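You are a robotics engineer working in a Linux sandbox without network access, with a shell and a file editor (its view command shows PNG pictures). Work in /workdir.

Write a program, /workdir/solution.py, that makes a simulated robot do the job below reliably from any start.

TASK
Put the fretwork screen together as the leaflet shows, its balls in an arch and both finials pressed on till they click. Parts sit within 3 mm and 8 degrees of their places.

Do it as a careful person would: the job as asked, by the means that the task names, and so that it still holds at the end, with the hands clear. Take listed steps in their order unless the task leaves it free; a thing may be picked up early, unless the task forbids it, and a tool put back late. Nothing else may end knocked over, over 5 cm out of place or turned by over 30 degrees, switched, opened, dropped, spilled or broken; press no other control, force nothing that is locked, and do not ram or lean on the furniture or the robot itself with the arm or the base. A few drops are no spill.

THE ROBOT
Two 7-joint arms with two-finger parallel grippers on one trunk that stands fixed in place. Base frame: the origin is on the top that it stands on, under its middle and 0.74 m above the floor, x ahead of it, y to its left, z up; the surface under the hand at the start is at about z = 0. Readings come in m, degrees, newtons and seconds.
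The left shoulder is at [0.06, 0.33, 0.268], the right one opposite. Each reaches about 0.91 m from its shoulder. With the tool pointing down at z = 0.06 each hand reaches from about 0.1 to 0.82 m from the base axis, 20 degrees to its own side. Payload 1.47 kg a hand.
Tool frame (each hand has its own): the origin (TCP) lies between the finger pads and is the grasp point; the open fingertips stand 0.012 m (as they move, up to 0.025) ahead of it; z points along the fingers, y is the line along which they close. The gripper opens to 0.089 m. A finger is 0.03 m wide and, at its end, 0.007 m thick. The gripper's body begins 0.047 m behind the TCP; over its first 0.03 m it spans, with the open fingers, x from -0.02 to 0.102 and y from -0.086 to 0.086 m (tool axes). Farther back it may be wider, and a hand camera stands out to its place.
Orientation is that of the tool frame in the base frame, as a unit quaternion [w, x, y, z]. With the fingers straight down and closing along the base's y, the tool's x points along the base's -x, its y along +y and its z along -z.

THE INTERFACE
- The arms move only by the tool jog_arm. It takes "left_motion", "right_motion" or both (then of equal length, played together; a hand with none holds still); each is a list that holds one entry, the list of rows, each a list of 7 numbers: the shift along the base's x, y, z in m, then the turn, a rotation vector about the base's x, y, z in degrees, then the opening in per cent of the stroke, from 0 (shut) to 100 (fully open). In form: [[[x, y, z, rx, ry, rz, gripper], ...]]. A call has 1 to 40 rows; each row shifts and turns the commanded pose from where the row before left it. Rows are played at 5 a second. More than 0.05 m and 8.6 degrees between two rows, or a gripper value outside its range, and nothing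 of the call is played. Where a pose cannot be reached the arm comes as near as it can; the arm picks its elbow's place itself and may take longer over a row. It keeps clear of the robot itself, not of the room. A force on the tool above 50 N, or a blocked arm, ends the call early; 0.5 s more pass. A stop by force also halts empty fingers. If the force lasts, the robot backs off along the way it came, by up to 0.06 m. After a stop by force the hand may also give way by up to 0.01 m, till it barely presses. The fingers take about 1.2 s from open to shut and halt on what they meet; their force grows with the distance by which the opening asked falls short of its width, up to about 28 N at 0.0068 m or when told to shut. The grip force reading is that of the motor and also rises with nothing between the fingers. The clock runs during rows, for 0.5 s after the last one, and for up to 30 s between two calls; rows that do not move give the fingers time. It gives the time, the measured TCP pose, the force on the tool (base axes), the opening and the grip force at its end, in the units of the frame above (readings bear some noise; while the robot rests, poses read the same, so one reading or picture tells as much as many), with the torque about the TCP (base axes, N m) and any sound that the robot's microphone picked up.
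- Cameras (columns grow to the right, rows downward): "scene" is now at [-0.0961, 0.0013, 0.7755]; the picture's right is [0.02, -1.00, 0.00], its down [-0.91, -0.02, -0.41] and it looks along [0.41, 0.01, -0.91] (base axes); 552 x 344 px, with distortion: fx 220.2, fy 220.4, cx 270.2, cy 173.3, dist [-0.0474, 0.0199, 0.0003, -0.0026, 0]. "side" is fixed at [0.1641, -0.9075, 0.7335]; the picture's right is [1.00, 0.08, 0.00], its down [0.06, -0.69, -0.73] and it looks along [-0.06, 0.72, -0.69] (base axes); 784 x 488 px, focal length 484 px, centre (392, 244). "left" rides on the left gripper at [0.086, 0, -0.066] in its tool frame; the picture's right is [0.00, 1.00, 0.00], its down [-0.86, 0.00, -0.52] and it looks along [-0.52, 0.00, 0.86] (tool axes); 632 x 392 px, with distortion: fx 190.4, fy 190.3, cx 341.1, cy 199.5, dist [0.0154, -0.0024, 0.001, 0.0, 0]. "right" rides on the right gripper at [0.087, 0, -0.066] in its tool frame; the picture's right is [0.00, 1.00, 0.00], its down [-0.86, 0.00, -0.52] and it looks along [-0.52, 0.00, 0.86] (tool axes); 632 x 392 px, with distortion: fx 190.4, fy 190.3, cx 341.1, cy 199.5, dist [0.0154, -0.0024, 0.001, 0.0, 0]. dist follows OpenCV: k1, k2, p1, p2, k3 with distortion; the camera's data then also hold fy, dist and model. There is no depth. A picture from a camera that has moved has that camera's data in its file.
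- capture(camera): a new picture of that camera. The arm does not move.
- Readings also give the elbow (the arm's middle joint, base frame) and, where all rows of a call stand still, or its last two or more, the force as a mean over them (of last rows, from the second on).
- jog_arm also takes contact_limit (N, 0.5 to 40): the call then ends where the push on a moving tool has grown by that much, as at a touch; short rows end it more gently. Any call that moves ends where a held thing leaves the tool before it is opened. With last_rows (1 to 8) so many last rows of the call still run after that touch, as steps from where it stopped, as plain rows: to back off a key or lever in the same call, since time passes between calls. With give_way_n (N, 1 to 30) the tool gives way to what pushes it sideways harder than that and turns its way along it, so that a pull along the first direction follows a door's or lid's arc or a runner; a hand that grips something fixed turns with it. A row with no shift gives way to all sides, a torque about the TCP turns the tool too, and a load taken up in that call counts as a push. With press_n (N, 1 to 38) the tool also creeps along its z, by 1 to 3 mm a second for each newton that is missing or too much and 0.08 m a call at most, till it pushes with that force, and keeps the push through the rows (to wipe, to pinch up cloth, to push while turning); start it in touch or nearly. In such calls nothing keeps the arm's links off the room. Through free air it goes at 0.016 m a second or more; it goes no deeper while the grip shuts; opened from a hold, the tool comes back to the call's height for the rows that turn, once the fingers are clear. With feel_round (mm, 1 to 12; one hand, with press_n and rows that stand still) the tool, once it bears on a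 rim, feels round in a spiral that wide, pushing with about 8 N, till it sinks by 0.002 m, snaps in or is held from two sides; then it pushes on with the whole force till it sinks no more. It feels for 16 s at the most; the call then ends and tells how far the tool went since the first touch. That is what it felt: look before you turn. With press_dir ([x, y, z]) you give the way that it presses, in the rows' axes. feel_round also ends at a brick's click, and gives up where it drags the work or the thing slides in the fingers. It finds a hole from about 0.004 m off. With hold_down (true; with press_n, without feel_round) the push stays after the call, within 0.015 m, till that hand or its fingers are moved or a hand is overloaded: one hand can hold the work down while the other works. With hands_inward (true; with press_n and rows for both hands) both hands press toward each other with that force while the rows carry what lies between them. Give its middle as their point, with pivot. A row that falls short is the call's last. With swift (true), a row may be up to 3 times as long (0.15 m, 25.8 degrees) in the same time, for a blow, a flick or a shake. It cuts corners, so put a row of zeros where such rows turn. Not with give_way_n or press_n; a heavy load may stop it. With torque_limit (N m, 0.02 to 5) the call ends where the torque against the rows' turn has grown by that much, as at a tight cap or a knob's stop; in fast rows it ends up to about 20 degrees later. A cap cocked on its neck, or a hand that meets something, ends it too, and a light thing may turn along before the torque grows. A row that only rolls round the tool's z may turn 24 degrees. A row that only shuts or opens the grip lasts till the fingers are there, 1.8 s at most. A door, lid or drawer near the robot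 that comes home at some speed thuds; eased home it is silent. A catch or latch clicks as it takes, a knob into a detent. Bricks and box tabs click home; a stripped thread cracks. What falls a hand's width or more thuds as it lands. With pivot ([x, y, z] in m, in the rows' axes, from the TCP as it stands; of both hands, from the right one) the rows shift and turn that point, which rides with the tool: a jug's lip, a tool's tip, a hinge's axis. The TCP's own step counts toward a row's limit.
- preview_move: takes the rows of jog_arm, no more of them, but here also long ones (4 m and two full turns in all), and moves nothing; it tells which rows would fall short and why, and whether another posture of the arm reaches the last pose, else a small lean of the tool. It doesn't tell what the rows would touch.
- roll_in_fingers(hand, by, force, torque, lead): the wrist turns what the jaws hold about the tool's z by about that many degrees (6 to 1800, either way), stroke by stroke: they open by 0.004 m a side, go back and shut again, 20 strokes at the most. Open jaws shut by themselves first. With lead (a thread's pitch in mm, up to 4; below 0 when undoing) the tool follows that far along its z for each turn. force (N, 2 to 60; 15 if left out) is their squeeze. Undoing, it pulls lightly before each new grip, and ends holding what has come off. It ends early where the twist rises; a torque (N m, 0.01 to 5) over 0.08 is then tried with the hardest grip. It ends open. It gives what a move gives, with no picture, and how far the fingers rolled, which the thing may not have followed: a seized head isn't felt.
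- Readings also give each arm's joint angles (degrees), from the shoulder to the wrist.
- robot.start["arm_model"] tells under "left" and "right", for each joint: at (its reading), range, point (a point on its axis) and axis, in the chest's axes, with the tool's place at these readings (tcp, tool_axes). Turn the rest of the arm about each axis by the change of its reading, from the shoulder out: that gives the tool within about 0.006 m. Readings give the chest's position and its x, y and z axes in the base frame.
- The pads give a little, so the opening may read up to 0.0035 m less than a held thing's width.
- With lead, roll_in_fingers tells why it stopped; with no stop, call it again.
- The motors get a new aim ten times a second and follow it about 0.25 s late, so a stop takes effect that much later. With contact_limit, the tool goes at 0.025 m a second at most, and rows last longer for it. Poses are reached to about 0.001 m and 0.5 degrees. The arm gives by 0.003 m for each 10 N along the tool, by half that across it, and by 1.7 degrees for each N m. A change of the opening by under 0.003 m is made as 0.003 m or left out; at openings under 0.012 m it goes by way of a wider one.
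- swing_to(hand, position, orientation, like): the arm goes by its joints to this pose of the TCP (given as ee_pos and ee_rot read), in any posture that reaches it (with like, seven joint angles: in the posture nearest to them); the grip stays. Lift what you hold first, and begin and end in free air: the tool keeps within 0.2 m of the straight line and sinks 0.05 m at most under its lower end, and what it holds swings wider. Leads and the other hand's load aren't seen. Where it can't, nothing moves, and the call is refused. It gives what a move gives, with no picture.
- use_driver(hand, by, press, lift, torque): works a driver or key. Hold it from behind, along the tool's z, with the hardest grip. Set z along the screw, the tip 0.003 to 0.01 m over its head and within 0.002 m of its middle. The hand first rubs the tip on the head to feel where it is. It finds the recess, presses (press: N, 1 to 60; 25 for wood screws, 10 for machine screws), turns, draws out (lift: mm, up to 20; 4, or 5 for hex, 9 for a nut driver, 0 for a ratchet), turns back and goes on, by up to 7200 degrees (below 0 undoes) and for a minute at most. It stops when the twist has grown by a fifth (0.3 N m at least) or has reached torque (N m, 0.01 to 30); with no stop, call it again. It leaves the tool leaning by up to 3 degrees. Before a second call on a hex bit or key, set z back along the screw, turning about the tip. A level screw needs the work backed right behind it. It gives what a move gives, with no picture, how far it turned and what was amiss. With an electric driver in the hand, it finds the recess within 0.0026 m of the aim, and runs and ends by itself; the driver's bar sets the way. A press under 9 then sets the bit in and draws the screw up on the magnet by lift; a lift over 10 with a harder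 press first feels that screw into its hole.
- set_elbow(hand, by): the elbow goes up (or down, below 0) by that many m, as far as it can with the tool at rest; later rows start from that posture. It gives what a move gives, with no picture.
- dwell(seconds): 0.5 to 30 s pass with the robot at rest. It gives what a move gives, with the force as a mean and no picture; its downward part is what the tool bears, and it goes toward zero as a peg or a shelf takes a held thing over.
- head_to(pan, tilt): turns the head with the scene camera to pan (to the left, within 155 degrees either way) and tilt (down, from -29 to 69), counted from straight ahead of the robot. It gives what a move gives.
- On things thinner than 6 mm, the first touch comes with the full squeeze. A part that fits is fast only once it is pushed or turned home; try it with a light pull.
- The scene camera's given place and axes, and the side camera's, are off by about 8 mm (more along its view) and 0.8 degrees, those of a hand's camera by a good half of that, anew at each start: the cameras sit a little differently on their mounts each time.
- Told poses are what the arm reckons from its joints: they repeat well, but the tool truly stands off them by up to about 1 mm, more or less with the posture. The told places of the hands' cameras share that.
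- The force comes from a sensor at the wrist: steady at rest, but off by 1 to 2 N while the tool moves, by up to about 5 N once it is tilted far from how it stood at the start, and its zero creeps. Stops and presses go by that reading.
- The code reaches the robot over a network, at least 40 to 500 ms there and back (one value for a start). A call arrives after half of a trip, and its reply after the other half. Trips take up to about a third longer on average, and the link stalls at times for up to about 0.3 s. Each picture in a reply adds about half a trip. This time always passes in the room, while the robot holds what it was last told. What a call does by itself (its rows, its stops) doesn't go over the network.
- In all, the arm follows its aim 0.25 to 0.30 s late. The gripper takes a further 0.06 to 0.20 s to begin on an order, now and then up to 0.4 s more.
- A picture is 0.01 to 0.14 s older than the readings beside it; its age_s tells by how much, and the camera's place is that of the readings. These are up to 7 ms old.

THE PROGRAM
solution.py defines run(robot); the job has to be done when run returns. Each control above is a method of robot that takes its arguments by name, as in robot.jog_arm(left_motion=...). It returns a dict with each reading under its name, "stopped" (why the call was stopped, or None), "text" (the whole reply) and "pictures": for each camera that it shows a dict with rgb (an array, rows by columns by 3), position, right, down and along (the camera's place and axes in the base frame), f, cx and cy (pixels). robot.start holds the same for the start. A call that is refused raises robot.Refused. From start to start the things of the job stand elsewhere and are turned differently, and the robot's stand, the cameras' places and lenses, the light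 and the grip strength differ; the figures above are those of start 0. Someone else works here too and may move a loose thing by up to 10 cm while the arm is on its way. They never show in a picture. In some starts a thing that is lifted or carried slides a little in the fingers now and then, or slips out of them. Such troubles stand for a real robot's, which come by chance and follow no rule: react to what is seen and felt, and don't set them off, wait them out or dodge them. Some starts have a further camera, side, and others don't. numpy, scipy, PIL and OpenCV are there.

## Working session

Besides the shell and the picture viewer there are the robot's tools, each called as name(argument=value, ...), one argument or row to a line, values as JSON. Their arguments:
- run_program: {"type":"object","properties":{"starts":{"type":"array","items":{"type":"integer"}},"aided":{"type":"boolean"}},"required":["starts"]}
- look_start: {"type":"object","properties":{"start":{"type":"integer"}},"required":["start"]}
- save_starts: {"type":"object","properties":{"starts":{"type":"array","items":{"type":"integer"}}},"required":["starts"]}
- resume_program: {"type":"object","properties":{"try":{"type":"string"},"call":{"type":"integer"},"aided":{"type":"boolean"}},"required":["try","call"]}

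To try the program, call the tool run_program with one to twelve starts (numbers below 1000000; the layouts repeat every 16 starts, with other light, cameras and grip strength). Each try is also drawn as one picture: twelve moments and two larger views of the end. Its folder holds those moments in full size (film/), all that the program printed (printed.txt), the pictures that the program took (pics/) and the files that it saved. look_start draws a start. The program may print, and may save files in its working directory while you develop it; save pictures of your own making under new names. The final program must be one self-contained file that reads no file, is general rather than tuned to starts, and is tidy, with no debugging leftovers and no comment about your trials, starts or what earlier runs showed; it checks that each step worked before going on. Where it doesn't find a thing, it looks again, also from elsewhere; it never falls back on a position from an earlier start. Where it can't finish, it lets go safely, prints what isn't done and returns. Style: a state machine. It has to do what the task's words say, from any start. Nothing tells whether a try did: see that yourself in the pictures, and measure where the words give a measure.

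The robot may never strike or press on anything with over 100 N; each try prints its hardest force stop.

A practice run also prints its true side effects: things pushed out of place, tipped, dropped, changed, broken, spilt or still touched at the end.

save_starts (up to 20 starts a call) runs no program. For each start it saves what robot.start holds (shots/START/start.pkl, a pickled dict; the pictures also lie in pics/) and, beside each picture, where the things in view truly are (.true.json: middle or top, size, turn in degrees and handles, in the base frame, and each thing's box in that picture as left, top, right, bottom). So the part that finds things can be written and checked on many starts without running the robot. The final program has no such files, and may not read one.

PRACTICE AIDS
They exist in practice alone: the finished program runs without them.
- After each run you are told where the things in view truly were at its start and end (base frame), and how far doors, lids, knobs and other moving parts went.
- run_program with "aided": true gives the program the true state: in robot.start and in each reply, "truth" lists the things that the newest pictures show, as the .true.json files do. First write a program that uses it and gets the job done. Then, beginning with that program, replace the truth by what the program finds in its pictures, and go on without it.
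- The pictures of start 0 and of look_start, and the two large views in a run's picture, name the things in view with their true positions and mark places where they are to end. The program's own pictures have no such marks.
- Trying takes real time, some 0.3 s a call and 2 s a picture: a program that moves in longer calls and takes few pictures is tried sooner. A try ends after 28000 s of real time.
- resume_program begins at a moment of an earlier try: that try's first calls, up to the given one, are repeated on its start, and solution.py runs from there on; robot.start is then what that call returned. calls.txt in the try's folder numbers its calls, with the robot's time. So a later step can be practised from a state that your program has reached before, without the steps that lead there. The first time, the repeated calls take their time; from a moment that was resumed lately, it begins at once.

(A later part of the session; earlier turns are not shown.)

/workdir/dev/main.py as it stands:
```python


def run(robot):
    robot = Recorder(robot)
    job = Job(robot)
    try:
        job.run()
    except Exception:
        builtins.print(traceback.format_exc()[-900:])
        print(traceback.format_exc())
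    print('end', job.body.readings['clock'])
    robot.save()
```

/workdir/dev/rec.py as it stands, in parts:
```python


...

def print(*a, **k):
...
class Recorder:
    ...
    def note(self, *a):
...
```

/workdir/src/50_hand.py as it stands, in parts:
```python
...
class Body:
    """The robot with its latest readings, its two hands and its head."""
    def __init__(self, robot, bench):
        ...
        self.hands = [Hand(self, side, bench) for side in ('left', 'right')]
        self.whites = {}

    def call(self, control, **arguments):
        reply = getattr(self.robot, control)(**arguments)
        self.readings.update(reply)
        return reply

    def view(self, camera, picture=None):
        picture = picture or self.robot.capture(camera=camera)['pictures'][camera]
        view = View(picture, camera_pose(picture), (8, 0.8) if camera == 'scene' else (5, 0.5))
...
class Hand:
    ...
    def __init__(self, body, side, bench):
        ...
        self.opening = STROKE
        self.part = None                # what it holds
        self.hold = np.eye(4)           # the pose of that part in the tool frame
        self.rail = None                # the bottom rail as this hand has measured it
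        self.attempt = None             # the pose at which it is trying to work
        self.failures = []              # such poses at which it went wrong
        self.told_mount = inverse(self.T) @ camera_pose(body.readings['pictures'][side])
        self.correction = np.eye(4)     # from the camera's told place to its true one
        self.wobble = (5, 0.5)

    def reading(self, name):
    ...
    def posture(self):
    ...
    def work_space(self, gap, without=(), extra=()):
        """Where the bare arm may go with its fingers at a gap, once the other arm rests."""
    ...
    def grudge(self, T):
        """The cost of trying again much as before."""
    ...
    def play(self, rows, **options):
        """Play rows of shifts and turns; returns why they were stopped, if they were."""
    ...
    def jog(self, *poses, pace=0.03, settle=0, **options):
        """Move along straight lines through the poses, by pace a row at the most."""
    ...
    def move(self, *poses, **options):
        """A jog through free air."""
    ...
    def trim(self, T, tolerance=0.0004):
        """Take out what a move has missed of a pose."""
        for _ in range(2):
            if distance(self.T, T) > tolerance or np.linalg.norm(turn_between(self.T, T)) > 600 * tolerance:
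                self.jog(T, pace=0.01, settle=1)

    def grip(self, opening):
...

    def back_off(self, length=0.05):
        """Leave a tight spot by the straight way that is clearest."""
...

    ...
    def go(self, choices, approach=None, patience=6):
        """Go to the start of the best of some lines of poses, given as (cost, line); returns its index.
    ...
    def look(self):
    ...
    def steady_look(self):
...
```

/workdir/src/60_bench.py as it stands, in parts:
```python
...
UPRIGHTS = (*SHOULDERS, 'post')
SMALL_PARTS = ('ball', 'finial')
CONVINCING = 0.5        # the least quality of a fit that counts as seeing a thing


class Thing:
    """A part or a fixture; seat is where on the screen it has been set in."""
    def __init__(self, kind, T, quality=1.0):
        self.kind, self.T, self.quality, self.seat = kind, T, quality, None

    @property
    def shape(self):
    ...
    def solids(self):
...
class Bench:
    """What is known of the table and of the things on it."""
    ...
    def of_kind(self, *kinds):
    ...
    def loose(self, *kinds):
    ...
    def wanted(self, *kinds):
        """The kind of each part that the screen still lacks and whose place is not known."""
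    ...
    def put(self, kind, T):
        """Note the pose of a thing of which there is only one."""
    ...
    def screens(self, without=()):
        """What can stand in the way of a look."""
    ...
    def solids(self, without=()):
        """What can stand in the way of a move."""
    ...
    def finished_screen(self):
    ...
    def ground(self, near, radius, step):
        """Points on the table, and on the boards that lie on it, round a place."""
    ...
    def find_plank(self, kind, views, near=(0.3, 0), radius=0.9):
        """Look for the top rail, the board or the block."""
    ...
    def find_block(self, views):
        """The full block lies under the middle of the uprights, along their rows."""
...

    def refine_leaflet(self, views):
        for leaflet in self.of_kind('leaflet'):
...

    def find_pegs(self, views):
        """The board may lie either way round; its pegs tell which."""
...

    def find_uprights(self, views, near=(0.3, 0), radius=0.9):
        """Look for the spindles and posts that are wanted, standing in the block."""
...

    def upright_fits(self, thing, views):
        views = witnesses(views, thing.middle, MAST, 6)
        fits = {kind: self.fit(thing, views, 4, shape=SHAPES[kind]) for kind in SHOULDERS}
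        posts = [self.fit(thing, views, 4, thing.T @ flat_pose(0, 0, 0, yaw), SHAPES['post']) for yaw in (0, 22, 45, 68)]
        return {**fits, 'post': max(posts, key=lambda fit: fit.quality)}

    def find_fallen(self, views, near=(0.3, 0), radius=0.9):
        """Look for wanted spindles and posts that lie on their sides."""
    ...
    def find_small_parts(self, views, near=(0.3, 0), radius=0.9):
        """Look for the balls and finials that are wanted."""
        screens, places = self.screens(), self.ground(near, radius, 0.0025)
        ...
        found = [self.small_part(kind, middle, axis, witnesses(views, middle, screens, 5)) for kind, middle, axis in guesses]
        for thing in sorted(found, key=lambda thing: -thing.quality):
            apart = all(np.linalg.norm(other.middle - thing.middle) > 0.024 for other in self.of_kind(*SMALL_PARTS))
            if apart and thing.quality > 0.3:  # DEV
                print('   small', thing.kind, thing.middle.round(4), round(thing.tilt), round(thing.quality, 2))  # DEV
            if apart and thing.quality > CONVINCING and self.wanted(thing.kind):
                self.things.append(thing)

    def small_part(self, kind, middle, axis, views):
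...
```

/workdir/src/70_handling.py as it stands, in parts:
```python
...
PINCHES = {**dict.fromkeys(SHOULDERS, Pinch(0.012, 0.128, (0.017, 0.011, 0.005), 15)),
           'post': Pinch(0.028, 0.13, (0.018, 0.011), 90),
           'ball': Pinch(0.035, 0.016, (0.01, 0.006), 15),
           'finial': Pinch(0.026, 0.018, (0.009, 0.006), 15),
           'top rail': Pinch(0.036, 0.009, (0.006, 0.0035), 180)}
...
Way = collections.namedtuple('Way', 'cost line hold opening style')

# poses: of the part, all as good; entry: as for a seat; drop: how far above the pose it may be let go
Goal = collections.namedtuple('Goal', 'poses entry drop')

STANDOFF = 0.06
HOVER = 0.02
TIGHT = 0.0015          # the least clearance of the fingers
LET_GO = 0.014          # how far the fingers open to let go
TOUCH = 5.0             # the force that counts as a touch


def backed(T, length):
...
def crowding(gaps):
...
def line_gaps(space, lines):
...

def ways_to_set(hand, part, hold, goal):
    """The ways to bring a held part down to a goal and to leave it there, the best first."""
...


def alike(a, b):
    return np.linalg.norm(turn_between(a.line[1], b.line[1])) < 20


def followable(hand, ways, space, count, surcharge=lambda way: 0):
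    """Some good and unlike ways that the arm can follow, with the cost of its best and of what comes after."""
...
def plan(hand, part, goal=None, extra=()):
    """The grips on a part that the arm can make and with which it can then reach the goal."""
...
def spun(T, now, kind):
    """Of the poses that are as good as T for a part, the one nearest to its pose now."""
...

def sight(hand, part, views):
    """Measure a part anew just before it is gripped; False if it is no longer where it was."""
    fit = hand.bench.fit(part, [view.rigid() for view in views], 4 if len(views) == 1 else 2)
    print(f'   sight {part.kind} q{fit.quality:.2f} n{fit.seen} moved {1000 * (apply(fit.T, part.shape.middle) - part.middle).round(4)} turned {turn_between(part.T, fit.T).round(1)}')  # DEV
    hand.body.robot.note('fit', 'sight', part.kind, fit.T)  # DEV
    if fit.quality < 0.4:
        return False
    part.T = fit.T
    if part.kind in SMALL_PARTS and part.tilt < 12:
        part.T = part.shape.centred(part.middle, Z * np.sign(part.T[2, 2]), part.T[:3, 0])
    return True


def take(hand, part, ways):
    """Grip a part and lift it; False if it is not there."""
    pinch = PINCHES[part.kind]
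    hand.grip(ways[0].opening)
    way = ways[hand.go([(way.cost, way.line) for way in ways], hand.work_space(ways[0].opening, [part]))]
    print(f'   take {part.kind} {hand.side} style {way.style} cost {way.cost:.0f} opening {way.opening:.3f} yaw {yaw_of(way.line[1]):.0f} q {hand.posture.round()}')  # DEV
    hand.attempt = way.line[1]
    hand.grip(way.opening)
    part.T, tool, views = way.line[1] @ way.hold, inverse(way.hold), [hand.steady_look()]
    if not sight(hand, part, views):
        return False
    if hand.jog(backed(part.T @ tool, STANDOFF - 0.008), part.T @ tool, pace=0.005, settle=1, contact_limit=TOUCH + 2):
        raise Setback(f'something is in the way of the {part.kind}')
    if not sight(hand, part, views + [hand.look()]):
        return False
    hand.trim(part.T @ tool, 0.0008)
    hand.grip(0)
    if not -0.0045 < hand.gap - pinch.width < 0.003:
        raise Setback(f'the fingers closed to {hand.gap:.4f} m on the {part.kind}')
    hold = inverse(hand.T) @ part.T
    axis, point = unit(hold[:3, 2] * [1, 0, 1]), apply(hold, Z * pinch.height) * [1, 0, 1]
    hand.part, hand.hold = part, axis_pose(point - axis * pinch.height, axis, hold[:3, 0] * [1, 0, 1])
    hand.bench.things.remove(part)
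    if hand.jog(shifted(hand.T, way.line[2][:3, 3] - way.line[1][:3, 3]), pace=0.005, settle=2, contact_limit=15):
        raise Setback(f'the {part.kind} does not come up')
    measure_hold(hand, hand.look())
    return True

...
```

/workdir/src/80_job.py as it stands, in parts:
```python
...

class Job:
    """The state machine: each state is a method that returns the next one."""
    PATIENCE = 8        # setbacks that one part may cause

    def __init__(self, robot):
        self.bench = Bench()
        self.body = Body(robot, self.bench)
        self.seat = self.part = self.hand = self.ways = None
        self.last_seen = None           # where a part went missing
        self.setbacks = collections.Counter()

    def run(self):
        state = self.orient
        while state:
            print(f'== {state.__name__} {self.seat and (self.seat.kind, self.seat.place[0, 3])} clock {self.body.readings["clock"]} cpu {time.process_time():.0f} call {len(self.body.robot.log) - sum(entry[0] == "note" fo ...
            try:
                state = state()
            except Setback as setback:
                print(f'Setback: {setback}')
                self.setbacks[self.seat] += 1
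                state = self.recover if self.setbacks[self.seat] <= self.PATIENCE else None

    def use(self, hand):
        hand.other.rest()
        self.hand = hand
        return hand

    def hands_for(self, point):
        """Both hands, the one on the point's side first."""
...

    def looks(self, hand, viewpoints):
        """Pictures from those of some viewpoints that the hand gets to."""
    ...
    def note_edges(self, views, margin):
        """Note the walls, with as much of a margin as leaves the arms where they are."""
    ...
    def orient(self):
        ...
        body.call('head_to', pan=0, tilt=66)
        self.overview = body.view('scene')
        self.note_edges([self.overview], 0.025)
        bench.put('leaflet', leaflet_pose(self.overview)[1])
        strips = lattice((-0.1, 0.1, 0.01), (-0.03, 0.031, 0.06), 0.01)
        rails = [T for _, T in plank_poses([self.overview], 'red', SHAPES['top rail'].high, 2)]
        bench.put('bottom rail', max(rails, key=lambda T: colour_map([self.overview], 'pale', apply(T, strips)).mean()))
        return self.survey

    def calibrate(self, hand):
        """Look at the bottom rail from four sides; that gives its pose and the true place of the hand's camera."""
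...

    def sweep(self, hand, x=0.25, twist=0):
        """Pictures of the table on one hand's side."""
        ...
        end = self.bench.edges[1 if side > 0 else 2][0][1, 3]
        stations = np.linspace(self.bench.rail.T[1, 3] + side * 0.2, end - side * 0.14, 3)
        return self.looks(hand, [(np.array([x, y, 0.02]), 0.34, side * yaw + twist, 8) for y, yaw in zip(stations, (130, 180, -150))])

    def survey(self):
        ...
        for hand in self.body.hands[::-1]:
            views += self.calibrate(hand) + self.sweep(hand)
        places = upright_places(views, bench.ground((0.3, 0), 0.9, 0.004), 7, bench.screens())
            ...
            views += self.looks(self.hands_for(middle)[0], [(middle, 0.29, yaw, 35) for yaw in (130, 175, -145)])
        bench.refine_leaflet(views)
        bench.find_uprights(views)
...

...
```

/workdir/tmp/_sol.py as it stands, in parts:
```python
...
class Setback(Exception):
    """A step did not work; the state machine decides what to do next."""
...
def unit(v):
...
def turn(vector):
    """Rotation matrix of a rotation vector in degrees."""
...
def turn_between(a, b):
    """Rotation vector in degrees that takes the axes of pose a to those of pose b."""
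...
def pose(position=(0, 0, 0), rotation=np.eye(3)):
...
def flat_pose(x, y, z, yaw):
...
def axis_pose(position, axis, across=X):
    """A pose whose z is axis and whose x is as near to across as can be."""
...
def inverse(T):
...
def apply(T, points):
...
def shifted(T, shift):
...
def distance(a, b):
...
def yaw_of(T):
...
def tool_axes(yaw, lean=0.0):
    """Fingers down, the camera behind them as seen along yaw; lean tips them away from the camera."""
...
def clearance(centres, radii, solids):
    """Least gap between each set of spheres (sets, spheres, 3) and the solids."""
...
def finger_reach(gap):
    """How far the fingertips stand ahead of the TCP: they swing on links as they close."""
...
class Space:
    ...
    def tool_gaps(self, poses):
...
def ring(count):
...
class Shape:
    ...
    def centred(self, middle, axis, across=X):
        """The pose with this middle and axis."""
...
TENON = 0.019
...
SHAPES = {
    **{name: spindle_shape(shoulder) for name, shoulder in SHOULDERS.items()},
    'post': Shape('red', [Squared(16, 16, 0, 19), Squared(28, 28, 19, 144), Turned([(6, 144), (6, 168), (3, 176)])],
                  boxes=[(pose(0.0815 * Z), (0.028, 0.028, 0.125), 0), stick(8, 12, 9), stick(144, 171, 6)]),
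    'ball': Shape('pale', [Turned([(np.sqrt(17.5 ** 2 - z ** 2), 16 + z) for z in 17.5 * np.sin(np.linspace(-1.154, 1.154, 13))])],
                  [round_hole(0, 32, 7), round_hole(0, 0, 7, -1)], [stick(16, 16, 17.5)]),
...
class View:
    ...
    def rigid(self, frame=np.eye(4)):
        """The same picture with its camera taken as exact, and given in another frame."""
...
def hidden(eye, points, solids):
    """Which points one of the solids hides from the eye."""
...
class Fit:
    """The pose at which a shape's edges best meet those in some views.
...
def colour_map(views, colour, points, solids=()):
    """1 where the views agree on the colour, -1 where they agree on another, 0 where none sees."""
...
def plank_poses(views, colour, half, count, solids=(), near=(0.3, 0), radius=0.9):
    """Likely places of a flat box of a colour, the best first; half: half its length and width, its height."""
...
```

```bash
cd /workdir && python3 - <<'EOF'
def sub(p,old,new,count=1):
    s=open(p).read()
    assert old in s,(p,old[:60])
    open(p,'w').write(s.replace(old,new,count))
def cut(p,a,b,new):
    s=open(p).read(); i=s.index(a); j=s.index(b,i) if b else len(s)
    open(p,'w').write(s[:i]+new+s[j:])

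# ---- hand
p='src/50_hand.py'
sub(p,"        self.whites = {}\n","        self.whites = {}\n        self.snaps = 0          # how many have been heard\n")
sub(p,"        self.readings.update(reply)\n","        self.readings.update(reply)\n        self.snaps += any(sound in str(reply.get('heard')) for sound in ('snap', 'click'))\n        if reply.get('heard'):  # DEV\n            print('   heard', reply['heard'])  # DEV\n")
sub(p,"        self.failures = []              # such poses at which it went wrong\n","        self.failures = []              # such poses at which it went wrong\n        self.way_out = None             # in a tight spot: the pose to draw back to, and the opening to let go with\n")

# ---- bench
p='src/60_bench.py'
sub(p,"        self.kind, self.T, self.quality, self.seat = kind, T, quality, None\n","        self.kind, self.T, self.quality, self.seat = kind, T, quality, None\n        self.stays_in_reach = False     # known to be within reach when the screen stands\n")
cut(p,"    def refine_leaflet","    def find_pegs","")
sub(p,"        for _ in range(2):\n            fits = [self.upright_fits(thing, views) for thing in found]","        for shift in (6, 3):\n            fits = [self.upright_fits(thing, views, shift) for thing in found]")
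sub(p,"def upright_fits(self, thing, views):","def upright_fits(self, thing, views, shift):")
sub(p,"self.fit(thing, views, 4, shape=SHAPES[kind])","self.fit(thing, views, shift, shape=SHAPES[kind])")
sub(p,"self.fit(thing, views, 4, thing.T @","self.fit(thing, views, shift, thing.T @")
sub(p,'''        """Look for the balls and finials that are wanted."""''','''        """Look for the balls and finials that are wanted; returns the places of doubtful ones."""''')
sub(p,'''        for thing in sorted(found, key=lambda thing: -thing.quality):
            apart = all(np.linalg.norm(other.middle - thing.middle) > 0.024 for other in self.of_kind(*SMALL_PARTS))
''','''        doubtful = []
        for thing in sorted(found, key=lambda thing: -thing.quality):
            apart = all(np.linalg.norm(other.middle - thing.middle) > 0.024 for other in self.of_kind(*SMALL_PARTS) + doubtful)
''')
sub(p,'''            if apart and thing.quality > CONVINCING and self.wanted(thing.kind):
                self.things.append(thing)
''','''            if apart and thing.quality > 0.3 and self.wanted(thing.kind):
                (self.things if thing.quality > CONVINCING else doubtful).append(thing)
        return [thing.middle for thing in doubtful[:2]]
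''')
s=open(p).read()
s+='''
    def review(self, views, near=(0.3, 0), radius=0.9):
        """Forget what the views no longer bear out round a place, and look for all that is missing there.

        Returns the places that are worth a closer look."""
        for thing in self.loose(*PART_KINDS, 'block', 'board'):
            seen = witnesses(views, thing.middle + 0.003 * Z, self.screens([thing]))
            if np.linalg.norm(thing.middle[:2] - near[:2]) < radius and len(seen) > 1:
                fit = self.fit(thing, seen)
                print(f'   review {thing.kind} {thing.middle.round(3)} q{fit.quality:.2f}')  # DEV
                if fit.quality < 0.35:
                    self.things.remove(thing)
        if self.wanted(*UPRIGHTS):
            self.find_uprights(views, near, radius)
        if not self.of_kind('block'):
            self.find_block(views)
        for kind in ('top rail', 'block', 'board'):
            if not self.of_kind(kind):
                self.find_plank(kind, views, near, radius)
                if kind == 'board':
                    self.find_pegs(views)
        self.find_fallen(views, near, radius)
        return self.find_small_parts(views, near, radius) if self.wanted(*SMALL_PARTS) else []

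    def free_places(self, part):
        """Poses on the bare table at which a part would lie as it does now, but in the open; the best first."""
        places = self.ground(part.middle, 0.4, 0.02)
        for edge, _, _ in self.edges:
            places = places[apply(inverse(edge), places)[:, 0] < -0.12]
        places, room = places[(places[:, 2] == 0) & (places[:, 0] > self.rail.T[0, 3])], 0.05
        floor = self.ground(part.middle, 0.005, 0.004)[:, 2].max(initial=0)
        yaws = (0, yaw_of(self.rail.T) - yaw_of(part.T))[:1 + (part.kind == 'top rail')]
        lying = [flat_pose(0, 0, -floor, yaw) @ shifted(part.T, -part.middle * [1, 1, 0]) for yaw in yaws]
        poses = np.array([shifted(T, place) for T in lying for place in places])
        spheres = part.shape.spheres()
        centres = spheres[:, :3] @ np.swapaxes(poses[:, :3, :3], 1, 2) + poses[:, None, :3, 3]
        others = room + clearance(centres, spheres[:, 3] + room, self.solids([part])[1:])
        screen = room + clearance(centres, spheres[:, 3] + room, self.finished_screen())
        costs = np.linalg.norm((poses[:, :3, 3] - part.T[:3, 3])[:, :2], axis=1) - 8 * np.minimum(others, 0.05) - 8 * screen
        return poses[peaks(poses[:, :3, 3], np.where(others > 0.012, -costs, -np.inf), 0.03, -np.inf, 6)]
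'''
s=s.replace("SMALL_PARTS = ('ball', 'finial')\n","SMALL_PARTS = ('ball', 'finial')\nPART_KINDS = (*UPRIGHTS, *SMALL_PARTS, 'top rail')\n")
open(p,'w').write(s)

# ---- handling
p='src/70_handling.py'
cut(p,"# poses: of the part, all as good","STANDOFF","""# poses: of the part, all as good; entry: as for a seat; leeway: how far above the pose it may be let go
Goal = collections.namedtuple('Goal', 'poses entry leeway')

""")
sub(p,"HOVER = 0.02\n","")
sub(p,"TOUCH = 5.0             # the force that counts as a touch\n","""TOUCH = 6.0             # the force that counts as a touch
NUDGE = 14.0            # the force that leads a part along a chamfer
FIRM = 45.0             # the hardest push on a finial
""")
cut(p,"def ways_to_set","def alike",'''def clutter(hand, part, T, hold):
    """The share of a held part that its camera sees against things of the same colour."""
    eye = (T @ hand.mount)[:3, 3]
    points = apply(T @ hold, np.outer(np.linspace(0, 1, 8), part.shape.high * Z))
    alike = [solid for thing in hand.bench.things if thing.shape.colour == part.shape.colour and thing is not part
             for solid in thing.shape.solids(thing.T, 0.004)]
    return hidden(eye, points + 0.25 * unit(points - eye), alike).mean()


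def ways_to_set(hand, part, hold, goal):
    """The ways to bring a held part down to a goal and to leave it there, the best first."""
    width = PINCHES[part.kind].width
    spaces = [hand.work_space(gap, [part]) for gap in (width, width + LET_GO)]
    hover = 0.06 if part.kind in UPRIGHTS else 0.02
    heights, ways = np.arange(0, goal.entry + hover + 0.004, 0.004), []
    for T in goal.poses:
        tools = [shifted(T @ inverse(hold), Z * height) for height in heights]
        gaps = np.min([space.tool_gaps(tools) for space in spaces], 0)
        lowest = max(np.flatnonzero(gaps < (0.004 if goal.entry else 0)), default=-1) + 1
        if lowest < len(heights) and heights[lowest] < goal.leeway - 0.004:
            away = [backed(tools[lowest], back) for back in np.linspace(0, STANDOFF, 5)]
            if spaces[1].tool_gaps(away).min() > 0:
                cost = 1500 * heights[lowest] + crowding(gaps[min(lowest + 2, len(gaps) - 1):].min()) + hand.grudge(tools[lowest])
                cost += 250 * clutter(hand, part, tools[-1], hold) if part.kind in UPRIGHTS else 0
                ways.append(Way(cost, [tools[-1], tools[lowest], away[-1]], hold, width + LET_GO, None))
    return sorted(ways, key=lambda way: way.cost)


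''')
cut(p,"def sight(",None,'''def sight(hand, part, views):
    """Measure a part anew just before it is gripped."""
    fit = hand.bench.fit(part, [view.rigid() for view in views], 4 if len(views) == 1 else 2)
    print(f'   sight {part.kind} q{fit.quality:.2f} n{fit.seen} moved {1000 * (apply(fit.T, part.shape.middle) - part.middle).round(4)} turned {turn_between(part.T, fit.T).round(1)}')  # DEV
    hand.body.robot.note('fit', 'sight', part.kind, fit.T)  # DEV
    if fit.quality < 0.4:
        raise Setback(f'the {part.kind} is no longer where it was')
    if part.kind == 'top rail' and len(views) == 1:     # its holes look alike, so go by its ends too
        ends = plank_poses(views, 'red', part.shape.high, 1, hand.bench.screens([part]), part.middle, 0.11)[0][1]
        print('   ends', (ends - fit.T)[:2, 3].round(3))  # DEV
        if distance(ends, fit.T) > 0.03:
            raise Setback('the top rail is no longer where it was')
    part.T = fit.T
    if part.kind in SMALL_PARTS and part.tilt < 12:
        part.T = part.shape.centred(part.middle, Z * np.sign(part.T[2, 2]), part.T[:3, 0])


def has_hold(hand, part):
    return -0.0045 < hand.gap - PINCHES[part.kind].width < 0.003


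def take(hand, part, ways):
    """Grip a part and lift it."""
    hand.grip(ways[0].opening)
    way = ways[hand.go([(way.cost, way.line) for way in ways], hand.work_space(ways[0].opening, [part]))]
    print(f'   take {part.kind} {hand.side} style {way.style} cost {way.cost:.0f} opening {way.opening:.3f} yaw {yaw_of(way.line[1]):.0f} q {hand.posture.round()}')  # DEV
    hand.attempt, hand.way_out = way.line[1], (way.line[0], way.opening)
    hand.grip(way.opening)
    part.T, tool, views = way.line[1] @ way.hold, inverse(way.hold), [hand.steady_look()]
    sight(hand, part, views)
    if hand.jog(backed(part.T @ tool, STANDOFF - 0.008), part.T @ tool, pace=0.005, settle=1, contact_limit=TOUCH):
        raise Setback(f'something is in the way of the {part.kind}')
    sight(hand, part, views + [hand.look()])
    hand.trim(part.T @ tool, 0.0008)
    hand.grip(0)
    if not has_hold(hand, part):
        raise Setback(f'the fingers closed to {hand.gap:.4f} m on the {part.kind}')
    hold, height = inverse(hand.T) @ part.T, PINCHES[part.kind].height
    axis, point = unit(hold[:3, 2] * [1, 0, 1]), apply(hold, Z * height) * [1, 0, 1]
    stop = hand.jog(shifted(hand.T, way.line[2][:3, 3] - way.line[1][:3, 3]), pace=0.005, settle=2, contact_limit=NUDGE)
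    hand.way_out = (backed(hand.T, 0.03), way.opening)
    if stop or not has_hold(hand, part):
        raise Setback(f'the {part.kind} did not come up')
    hand.part, hand.hold, hand.way_out = part, axis_pose(point - axis * height, axis, hold[:3, 0] * [1, 0, 1]), None
    hand.bench.things.remove(part)


def measure_hold(hand, view):
    """See how the part sits in the fingers; that it has slid or tipped has to show plainly to be believed."""
    part, view = hand.part, view.rigid(view.tool)
    pivot = apply(hand.hold, Z * PINCHES[part.kind].height)
    spread = (0.7, 1.0, 0.7) + {'ball': (6, 6, 6), 'finial': (3, 5, 3)}.get(part.kind, (0.4, 1.2, 0.4))
    down = view.tool[2, :3] * [-1, 0, -1]
    fit = Fit(part.shape, hand.hold, [view], spread, 0.004, pivot=pivot)
    least = max(fit.quality + 0.1, 0.35)
    first = fit.quality  # DEV
    for slide, tip in itertools.product((0, 0.004, 0.008, 0.012, -0.004), (0, -6, 6, -14, 14)):
        T = pose(pivot + slide * down, turn(Y * tip)) @ shifted(hand.hold, -pivot)
        other = Fit(part.shape, T, [view], np.multiply(spread, (2, 1, 2, 1, 2, 1)), 0.004, pivot=pivot + slide * down)
        if other.quality > least:
            fit, least = other, other.quality
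    print(f'   hold {part.kind} q{first:.2f} {"SLID" * (first != fit.quality)} q{fit.quality:.2f} n{fit.seen} gap {hand.gap:.4f} moved {1000 * (apply(fit.T, Z * PINCHES[part.kind].height) - pivot).round(4)} turned {turn_between(hand.hold, fit.T).round(1)}')  # DEV
    hand.body.robot.note('fit', 'hold', part.kind, view.tool @ fit.T, view.tool @ hand.hold)  # DEV
    if fit.quality > 0.35:
        hand.hold = fit.T


def line_up(hand, goal, locate):
    """Bring the held part over its goal; returns the tool's pose with the part there, and how far above it to let go."""
    part = hand.part
    space = hand.work_space(PINCHES[part.kind].width)
    for _ in range(4):
        ways = followable(hand, ways_to_set(hand, part, hand.hold, goal), space, 9)[0]
        way = ways[hand.go([(way.cost, way.line) for way in ways], space)]
        hand.attempt, target = way.line[1], way.line[1] @ way.hold
        drop = target[2, 3] - goal.poses[0][2, 3]
        print(f'   set {part.kind} cost {way.cost:.0f} drop {drop:.3f} tool z {way.line[1][:3, 2].round(2)} x {way.line[1][:3, 0].round(2)} q {hand.posture.round()}')  # DEV
        view = hand.steady_look()
        if not has_hold(hand, part):
            break
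        measure_hold(hand, view)
        target = spun(locate(view), target, part.kind) if locate else shifted(target, -Z * drop)
        tool = target @ inverse(hand.hold)
        if distance(shifted(tool, Z * drop), way.line[1]) < 0.008 and np.linalg.norm(turn_between(tool, way.line[1])) < 6:
            return tool, drop
    raise Setback(f'the {part.kind} does not stay put in the fingers')


def set_down(hand, goal, locate=None):
    """Bring the held part to a goal and leave it there; locate gives the goal's pose from a close view.

    Where the part meets a rim it is lifted and measured again, and then also tried a little to each side."""
    part = hand.part
    for aside in (0 * X, 0 * X, *(0.003 * ring(5))):
        tool, drop = line_up(hand, goal, locate)
        tool, hand.way_out = shifted(tool, aside), (hand.T, None)
        above = shifted(tool, Z * (goal.entry + 0.006))
        hand.move(shifted(above, Z * 0.008), above, pace=0.008, settle=1)
        hand.trim(above)
        hand.jog(shifted(tool, Z * (drop if drop > 0.001 else -0.002)), pace=0.002, contact_limit=NUDGE)
        short = hand.T[2, 3] - tool[2, 3]
        print(f'   lowered: short {short - drop:.4f} lateral {1000 * (hand.T - tool)[:2, 3].round(4)} force {hand.reading("wrist_force")}')  # DEV
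        if not has_hold(hand, part):
            raise Setback(f'the {part.kind} has left the fingers')
        if short < goal.leeway:
            break
        print('   RIM')  # DEV
        hand.draw_back()
    else:
        raise Setback(f'the {part.kind} does not go into its place')
    opening = PINCHES[part.kind].width + LET_GO
    hand.grip(opening)
    part.T, hand.part, hand.way_out = tool @ hand.hold, None, (backed(hand.T, STANDOFF), opening)
    hand.bench.things.append(part)
    hand.draw_back()


def press_home(hand, finial):
    """Press a finial down with the tips of the shut fingers till it clicks."""
    hand.grip(0)
    reach, snaps = finger_reach(0), hand.body.snaps
    touches = [pose(apply(finial.T, finial.shape.high * Z) + Z * reach, tool_axes(yaw)) for yaw in range(0, 360, 30)]
    space = hand.work_space(0, [finial])
    lines = [[backed(T, 0.04), backed(T, -0.008)] for T in touches]
    choices = [(crowding(gap) + hand.grudge(line[1]), line) for line, gap in zip(lines, line_gaps(space, lines)) if gap > TIGHT]
    above, hand.attempt = choices[hand.go(choices, space)][1]
    fit = Fit(finial.shape, finial.T, [hand.steady_look().rigid()], (1.5, 1.5, 2, 2, 2, 1), 0.004, pivot=finial.T[:3, 3])
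    print(f'   press: q{fit.quality:.2f} moved {1000 * (fit.T - finial.T)[:3, 3].round(4)}')  # DEV
    hand.body.robot.note('fit', 'press', 'finial', fit.T)  # DEV
    touch = pose(apply(fit.T if fit.quality > 0.4 else finial.T, finial.shape.high * Z) + Z * reach, above[:3, :3])
    hand.way_out = (above, None)
    hand.move(backed(touch, 0.01), pace=0.008, settle=1)
    hand.trim(backed(touch, 0.01))
    hand.jog(backed(touch, -0.005), pace=0.0015, contact_limit=TOUCH)
    rest = hand.reading('wrist_force')[2]
    for _ in range(30):
        print(f'   pressing {hand.T[2, 3] - reach:.4f}', hand.reading('wrist_force'))  # DEV
        if (hand.body.snaps > snaps or hand.reading('wrist_force')[2] - rest > FIRM or hand.T[2, 3] < touch[2, 3] - 0.007
                or hand.play([-0.002 * np.r_[Z, 0, 0, 0]])):
            break
    hand.draw_back()
    if hand.body.snaps == snaps:
        raise Setback('the finial has not clicked')
''')
sub('src/50_hand.py','''    def back_off(self''','''    def draw_back(self):
        """Leave a tight spot by the way out that was noted on the way in."""
        if self.way_out:
            (T, opening), self.way_out = self.way_out, None
            if opening:
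                self.grip(opening)
            if self.jog(T, pace=0.008, settle=1):
                raise Setback(f'the {self.side} hand was stopped as it drew back')

    def back_off(self''')

# ---- job
p='src/80_job.py'
cut(p,"class Job:","    def use(self",'''class Job:
    """The state machine: each state is a method that returns the next one."""
    PATIENCE = 12       # setbacks in a row that end the job
    SWEEPS = ((0.36, 40), (0.12, -40), (0.5, -70), (0.0, 70))

    def __init__(self, robot):
        self.bench = Bench()
        self.body = Body(robot, self.bench)
        self.hand = self.body.hands[0]
        self.part = self.ways = None    # the part in work and the ways to take it
        self.seat = None                # its seat; none if it is only to be moved aside
        self.spots = []                 # places to look at for missing parts
        self.sweeps = list(self.SWEEPS)
        self.setbacks = 0
        self.refusals = 0               # setbacks with the part that is now in the hand

    def run(self):
        state = self.orient
        while state:
            print(f'== {state.__name__} {self.seat and (self.seat.kind, float(self.seat.place[0, 3]))} clock {self.body.readings["clock"]} cpu {time.process_time():.0f} call {len(self.body.robot.log) - sum(entry[0] == "note" for entry in self.body.robot.log) - 1}')  # DEV
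            try:
                state = state()
            except Setback as setback:
                print(f'Setback: {setback}')
                self.setbacks += 1
                state = self.recover if self.setbacks <= self.PATIENCE else self.finish

''')
sub(p,'''        self.overview = body.view('scene')
        self.note_edges([self.overview], 0.025)
        bench.put('leaflet', leaflet_pose(self.overview)[1])''','''        overview = body.view('scene')
        self.note_edges([overview], 0.025)
        bench.put('leaflet', leaflet_pose([overview]))''')
sub(p,"plank_poses([self.overview]","plank_poses([overview]")
sub(p,"colour_map([self.overview]","colour_map([overview]")
sub(p,'''    def sweep(self, hand, x=0.25, twist=0):''','''    def sweep(self, hand, x, twist, inner):''')
sub(p,"self.bench.rail.T[1, 3] + side * 0.2, end","self.bench.rail.T[1, 3] + side * inner, end")
sub(p,"self.calibrate(hand) + self.sweep(hand)","self.calibrate(hand) + self.sweep(hand, 0.25, 0, 0.2)")
cut(p,"        bench.refine_leaflet(views)",None,'''        bench.put('leaflet', leaflet_pose(views, bench.of_kind('leaflet')[0].T[:2, 3], (0.045, 0.04), 0.003))
        self.spots = bench.review(views)
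        bench.surveyed = True
        self.body.robot.note('surveyed')  # DEV
        return self.choose

    def search(self):
        """Look for missing parts: round the places where they may be, then all over the table."""
        bench = self.bench
        if self.spots:
            spot = self.spots.pop(0) * [1, 1, 0] + 0.03 * Z
            views = self.looks(self.hands_for(spot)[0], [(spot, 0.25, yaw, 25) for yaw in (70, 180, -70)])
            bench.review(views, spot, 0.25)
        else:
            x, twist = self.sweeps.pop(0)
            hands = [self.hand, self.hand.other]
            self.spots = bench.review([view for hand in hands for view in self.sweep(hand, x, twist, 0.08)])
        if not bench.wanted(*PART_KINDS):
            self.spots = []
        return self.choose

    def lose(self, part, spot):
        """Forget where a part is, and set about finding it."""
        if part in self.bench.things:
            self.bench.things.remove(part)
        if part.seat:
            part.seat.part = None
        self.part, self.spots, self.sweeps = None, [spot], list(self.SWEEPS)

    # --- building

    def goal_at(self, hand, seat):
        poses = [hand.rail @ seat.place @ flat_pose(0, 0, 0, yaw) for yaw in range(0, 360, PINCHES[seat.kind].spin)]
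        return Goal(poses, seat.entry, seat.entry - 0.028 if seat.kind == 'ball' else 0.009)

    def assign(self, part, seat):
        """Find a hand that can take a part, and bring it to the seat if there is one."""
        for hand in self.hands_for(part.middle):
            ways = plan(hand, part, seat and self.goal_at(hand, seat))
            if ways:
                self.part, self.seat, self.ways, self.refusals = part, seat, ways, 0
                return self.use(hand)
        return None

    def stays_in_reach(self, part):
        return any(plan(hand, part, extra=self.bench.finished_screen()) for hand in self.hands_for(part.middle))

    def choose(self):
        """Pick the next seat in the leaflet's order and a part for it.

        Parts that the growing screen would put out of reach are moved aside first."""
        bench, self.part = self.bench, None
        if bench.wanted(*PART_KINDS) and (self.spots or self.sweeps):
            return self.search
        for part in bench.loose('top rail', *SMALL_PARTS):
            if not part.stays_in_reach:
                part.stays_in_reach = True
                if not self.stays_in_reach(part) and self.assign(part, None):
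                    return self.fetch
        empty = [seat for seat in bench.seats if seat.part is None]
        empty = [seat for seat in empty if seat.step == empty[0].step]
        parts = sorted(bench.loose(*{seat.kind for seat in empty}),
                       key=lambda part: (part.tilt < 20, np.linalg.norm(part.middle - bench.rail.middle)))
        if not parts:
            return self.finish
        for part in parts:
            seat = max((seat for seat in empty if seat.kind == part.kind),
                       key=lambda seat: (seat.place[2, 3], np.linalg.norm(apply(bench.rail.T, seat.place[:3, 3]) - part.middle)))
            if self.assign(part, seat):
                return self.fetch
        if any(self.assign(part, None) for part in parts):
            return self.fetch
        self.part = parts[self.setbacks % len(parts)]
        raise Setback(f'there is no room to grip the {self.part.kind}')

    def fetch(self):
        take(self.hand, self.part, self.ways)
        return self.place if self.seat else self.put_aside

    def locate(self, view):
        """The pose that the part is to have, as this close view shows its seat."""
        hand, seat, view = self.hand, self.seat, view.rigid()
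        held = hand.part.shape.solids(view.tool @ hand.hold)
        rail = Fit(SHAPES['bottom rail'], hand.rail, [view], (1.5, 1.5, 0.7, 0.2, 0.2, 0.4), 0.004,
                   self.bench.screens([self.bench.rail]) + held)
        print(f'   rail q{rail.quality:.2f} n{rail.seen} moved {1000 * (rail.T - hand.rail)[:3, 3].round(4)} turned {turn_between(hand.rail, rail.T).round(2)}')  # DEV
        self.body.robot.note('fit', 'rail', 'bottom rail', rail.T)  # DEV
        rail = rail.T if rail.quality > 0.4 else hand.rail
        if seat.bearer is None:
            return rail @ seat.place
        bearer, T = seat.bearer.part, rail @ seat.bearer.place
        fit = Fit(bearer.shape, T, [view], (0.7, 0.7, 0.3, 0.7, 0.7, 0.5), 0.004, self.bench.screens([bearer]) + held, T[:3, 3])
        print(f'   bearer q{fit.quality:.2f} n{fit.seen} tip moved {1000 * (apply(fit.T, 0.157 * Z) - apply(T, 0.157 * Z)).round(4)}')  # DEV
        self.body.robot.note('fit', 'bearer', bearer.kind, fit.T)  # DEV
        tip = apply(fit.T if fit.quality > 0.4 else T, bearer.shape.high * Z)
        return pose(tip - Z * seat.entry, rail[:3, :3])

    def place(self):
        snaps = self.body.snaps
        set_down(self.hand, self.goal_at(self.hand, self.seat), self.locate)
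        self.seat.part, self.part.seat = self.part, self.seat
        self.seat.home = self.seat.kind != 'finial' or self.body.snaps > snaps
        return self.check

    def sits(self, seat, views):
        """Whether the views show the seat's part within a few millimetres of its place."""
        part = seat.part
        part.T = spun(self.hand.rail @ seat.place, part.T, part.kind)
        fit = Fit(part.shape, part.T, [view.rigid() for view in views], (1.5, 1.5, 2, 1, 1, 1), 0.004, self.bench.screens([part]))
        print(f'   check {part.kind} q{fit.quality:.2f} n{fit.seen} off {1000 * (apply(fit.T, part.shape.middle) - part.middle).round(4)}')  # DEV
        self.body.robot.note('fit', 'check', part.kind, fit.T)  # DEV
        return fit.quality > 0.4 and np.linalg.norm(apply(fit.T, part.shape.middle) - part.middle) < 0.005

    def check(self):
        """See that the part sits in its seat; a doubtful picture is followed by others from both sides."""
        seat, hand = self.seat, self.hand
        sides = [(self.part.middle, 0.2, yaw, 50) for yaw in (180, 150, 0, -150)]
        if not self.sits(seat, [hand.look()]) and not any(self.sits(seat, self.looks(hand, [side])) for side in sides):
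            self.lose(self.part, self.part.middle)
            raise Setback(f'the {seat.kind} is not in its seat')
        if not seat.home:
            return self.press
        self.setbacks = 0
        return self.choose

    def press(self):
        press_home(self.hand, self.part)
        self.seat.home = True
        return self.check

    def put_aside(self):
        """Set the held part down in the open, or else where it came from, to be taken anew."""
        hand, part, self.seat = self.hand, self.part, None
        space = hand.work_space(PINCHES[part.kind].width)
        standing = part.kind in UPRIGHTS and part.tilt < 20
        goal = Goal([part.T], TENON * standing, 0.009)
        for T in () if standing else self.bench.free_places(part):
            middle = apply(T, part.shape.middle) * [1, 1, 0]
            spins = range(0, 360, 180 if part.kind in (*UPRIGHTS, 'top rail') else 30)
            option = Goal([flat_pose(*middle, yaw) @ shifted(T, -middle) for yaw in spins], 0, 0.009)
            if followable(hand, ways_to_set(hand, part, hand.hold, option), space, 3)[0] and self.stays_in_reach(Thing(part.kind, T)):
                goal = option
                break
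        print('   aside', part.kind, part.T[:3, 3].round(3), '->', goal.poses[0][:3, 3].round(3))  # DEV
        set_down(hand, goal)
        self.asides += 1
        self.lose(part, part.middle)
        return self.choose

    # --- trouble and the end

    def recover(self):
        """Draw back from a setback and take up the job where that has left it."""
        hand, part = self.hand, self.part
        if hand.attempt is not None:
            hand.failures.append(hand.attempt)
            hand.attempt = None
        if hand.part:
            hand.play([np.zeros(6)] * 4)
            if not has_hold(hand, part):
                hand.part = None
                self.lose(part, apply(hand.T @ hand.hold, part.shape.middle))
        elif part and not part.seat:
            self.lose(part, part.middle)
        if hand.way_out:
            hand.draw_back()
        elif self.setbacks > 1:
            hand.back_off()
        if not self.bench.surveyed:
            return self.orient
        if hand.part:
            self.refusals += 1
            return self.place if self.seat and self.refusals < 3 else self.put_aside
        return self.check if self.part else self.choose

    def finish(self):
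        """Let go safely, take the hands away and tell what is not done."""
        for hand in (self.hand, self.hand.other):
            try:
                hand.draw_back()
                if hand.part:
                    hand.jog(shifted(hand.T, -Z * hand.T[2, 3]), pace=0.005, contact_limit=3)
                    hand.way_out, hand.part = (backed(hand.T, STANDOFF), hand.gap + LET_GO), None
                    hand.draw_back()
                hand.rest()
            except Setback as setback:
                print(f'Setback: {setback}')
        undone = [f'{seat.kind} {"pressed home" if seat.part else "set in"}' for seat in self.bench.seats if not (seat.part and seat.home)]
        print(f'Not done: {", ".join(undone)}.' if undone else 'The screen is together.')


def run(robot):
    Job(robot).run()
''')
sub(p,"        self.asides += 1\n","        self.setbacks += 0.5\n")
sub('src/60_bench.py',"        self.part = None\n","        self.part = None\n        self.home = False       # whether that part needs no more pressing\n")
EOF
python3 dev/build.py dev/rec.py dev/main.py && python3 -c "import ast;ast.parse(open('/workdir/solution.py').read())"
```

```text
(no output)
```

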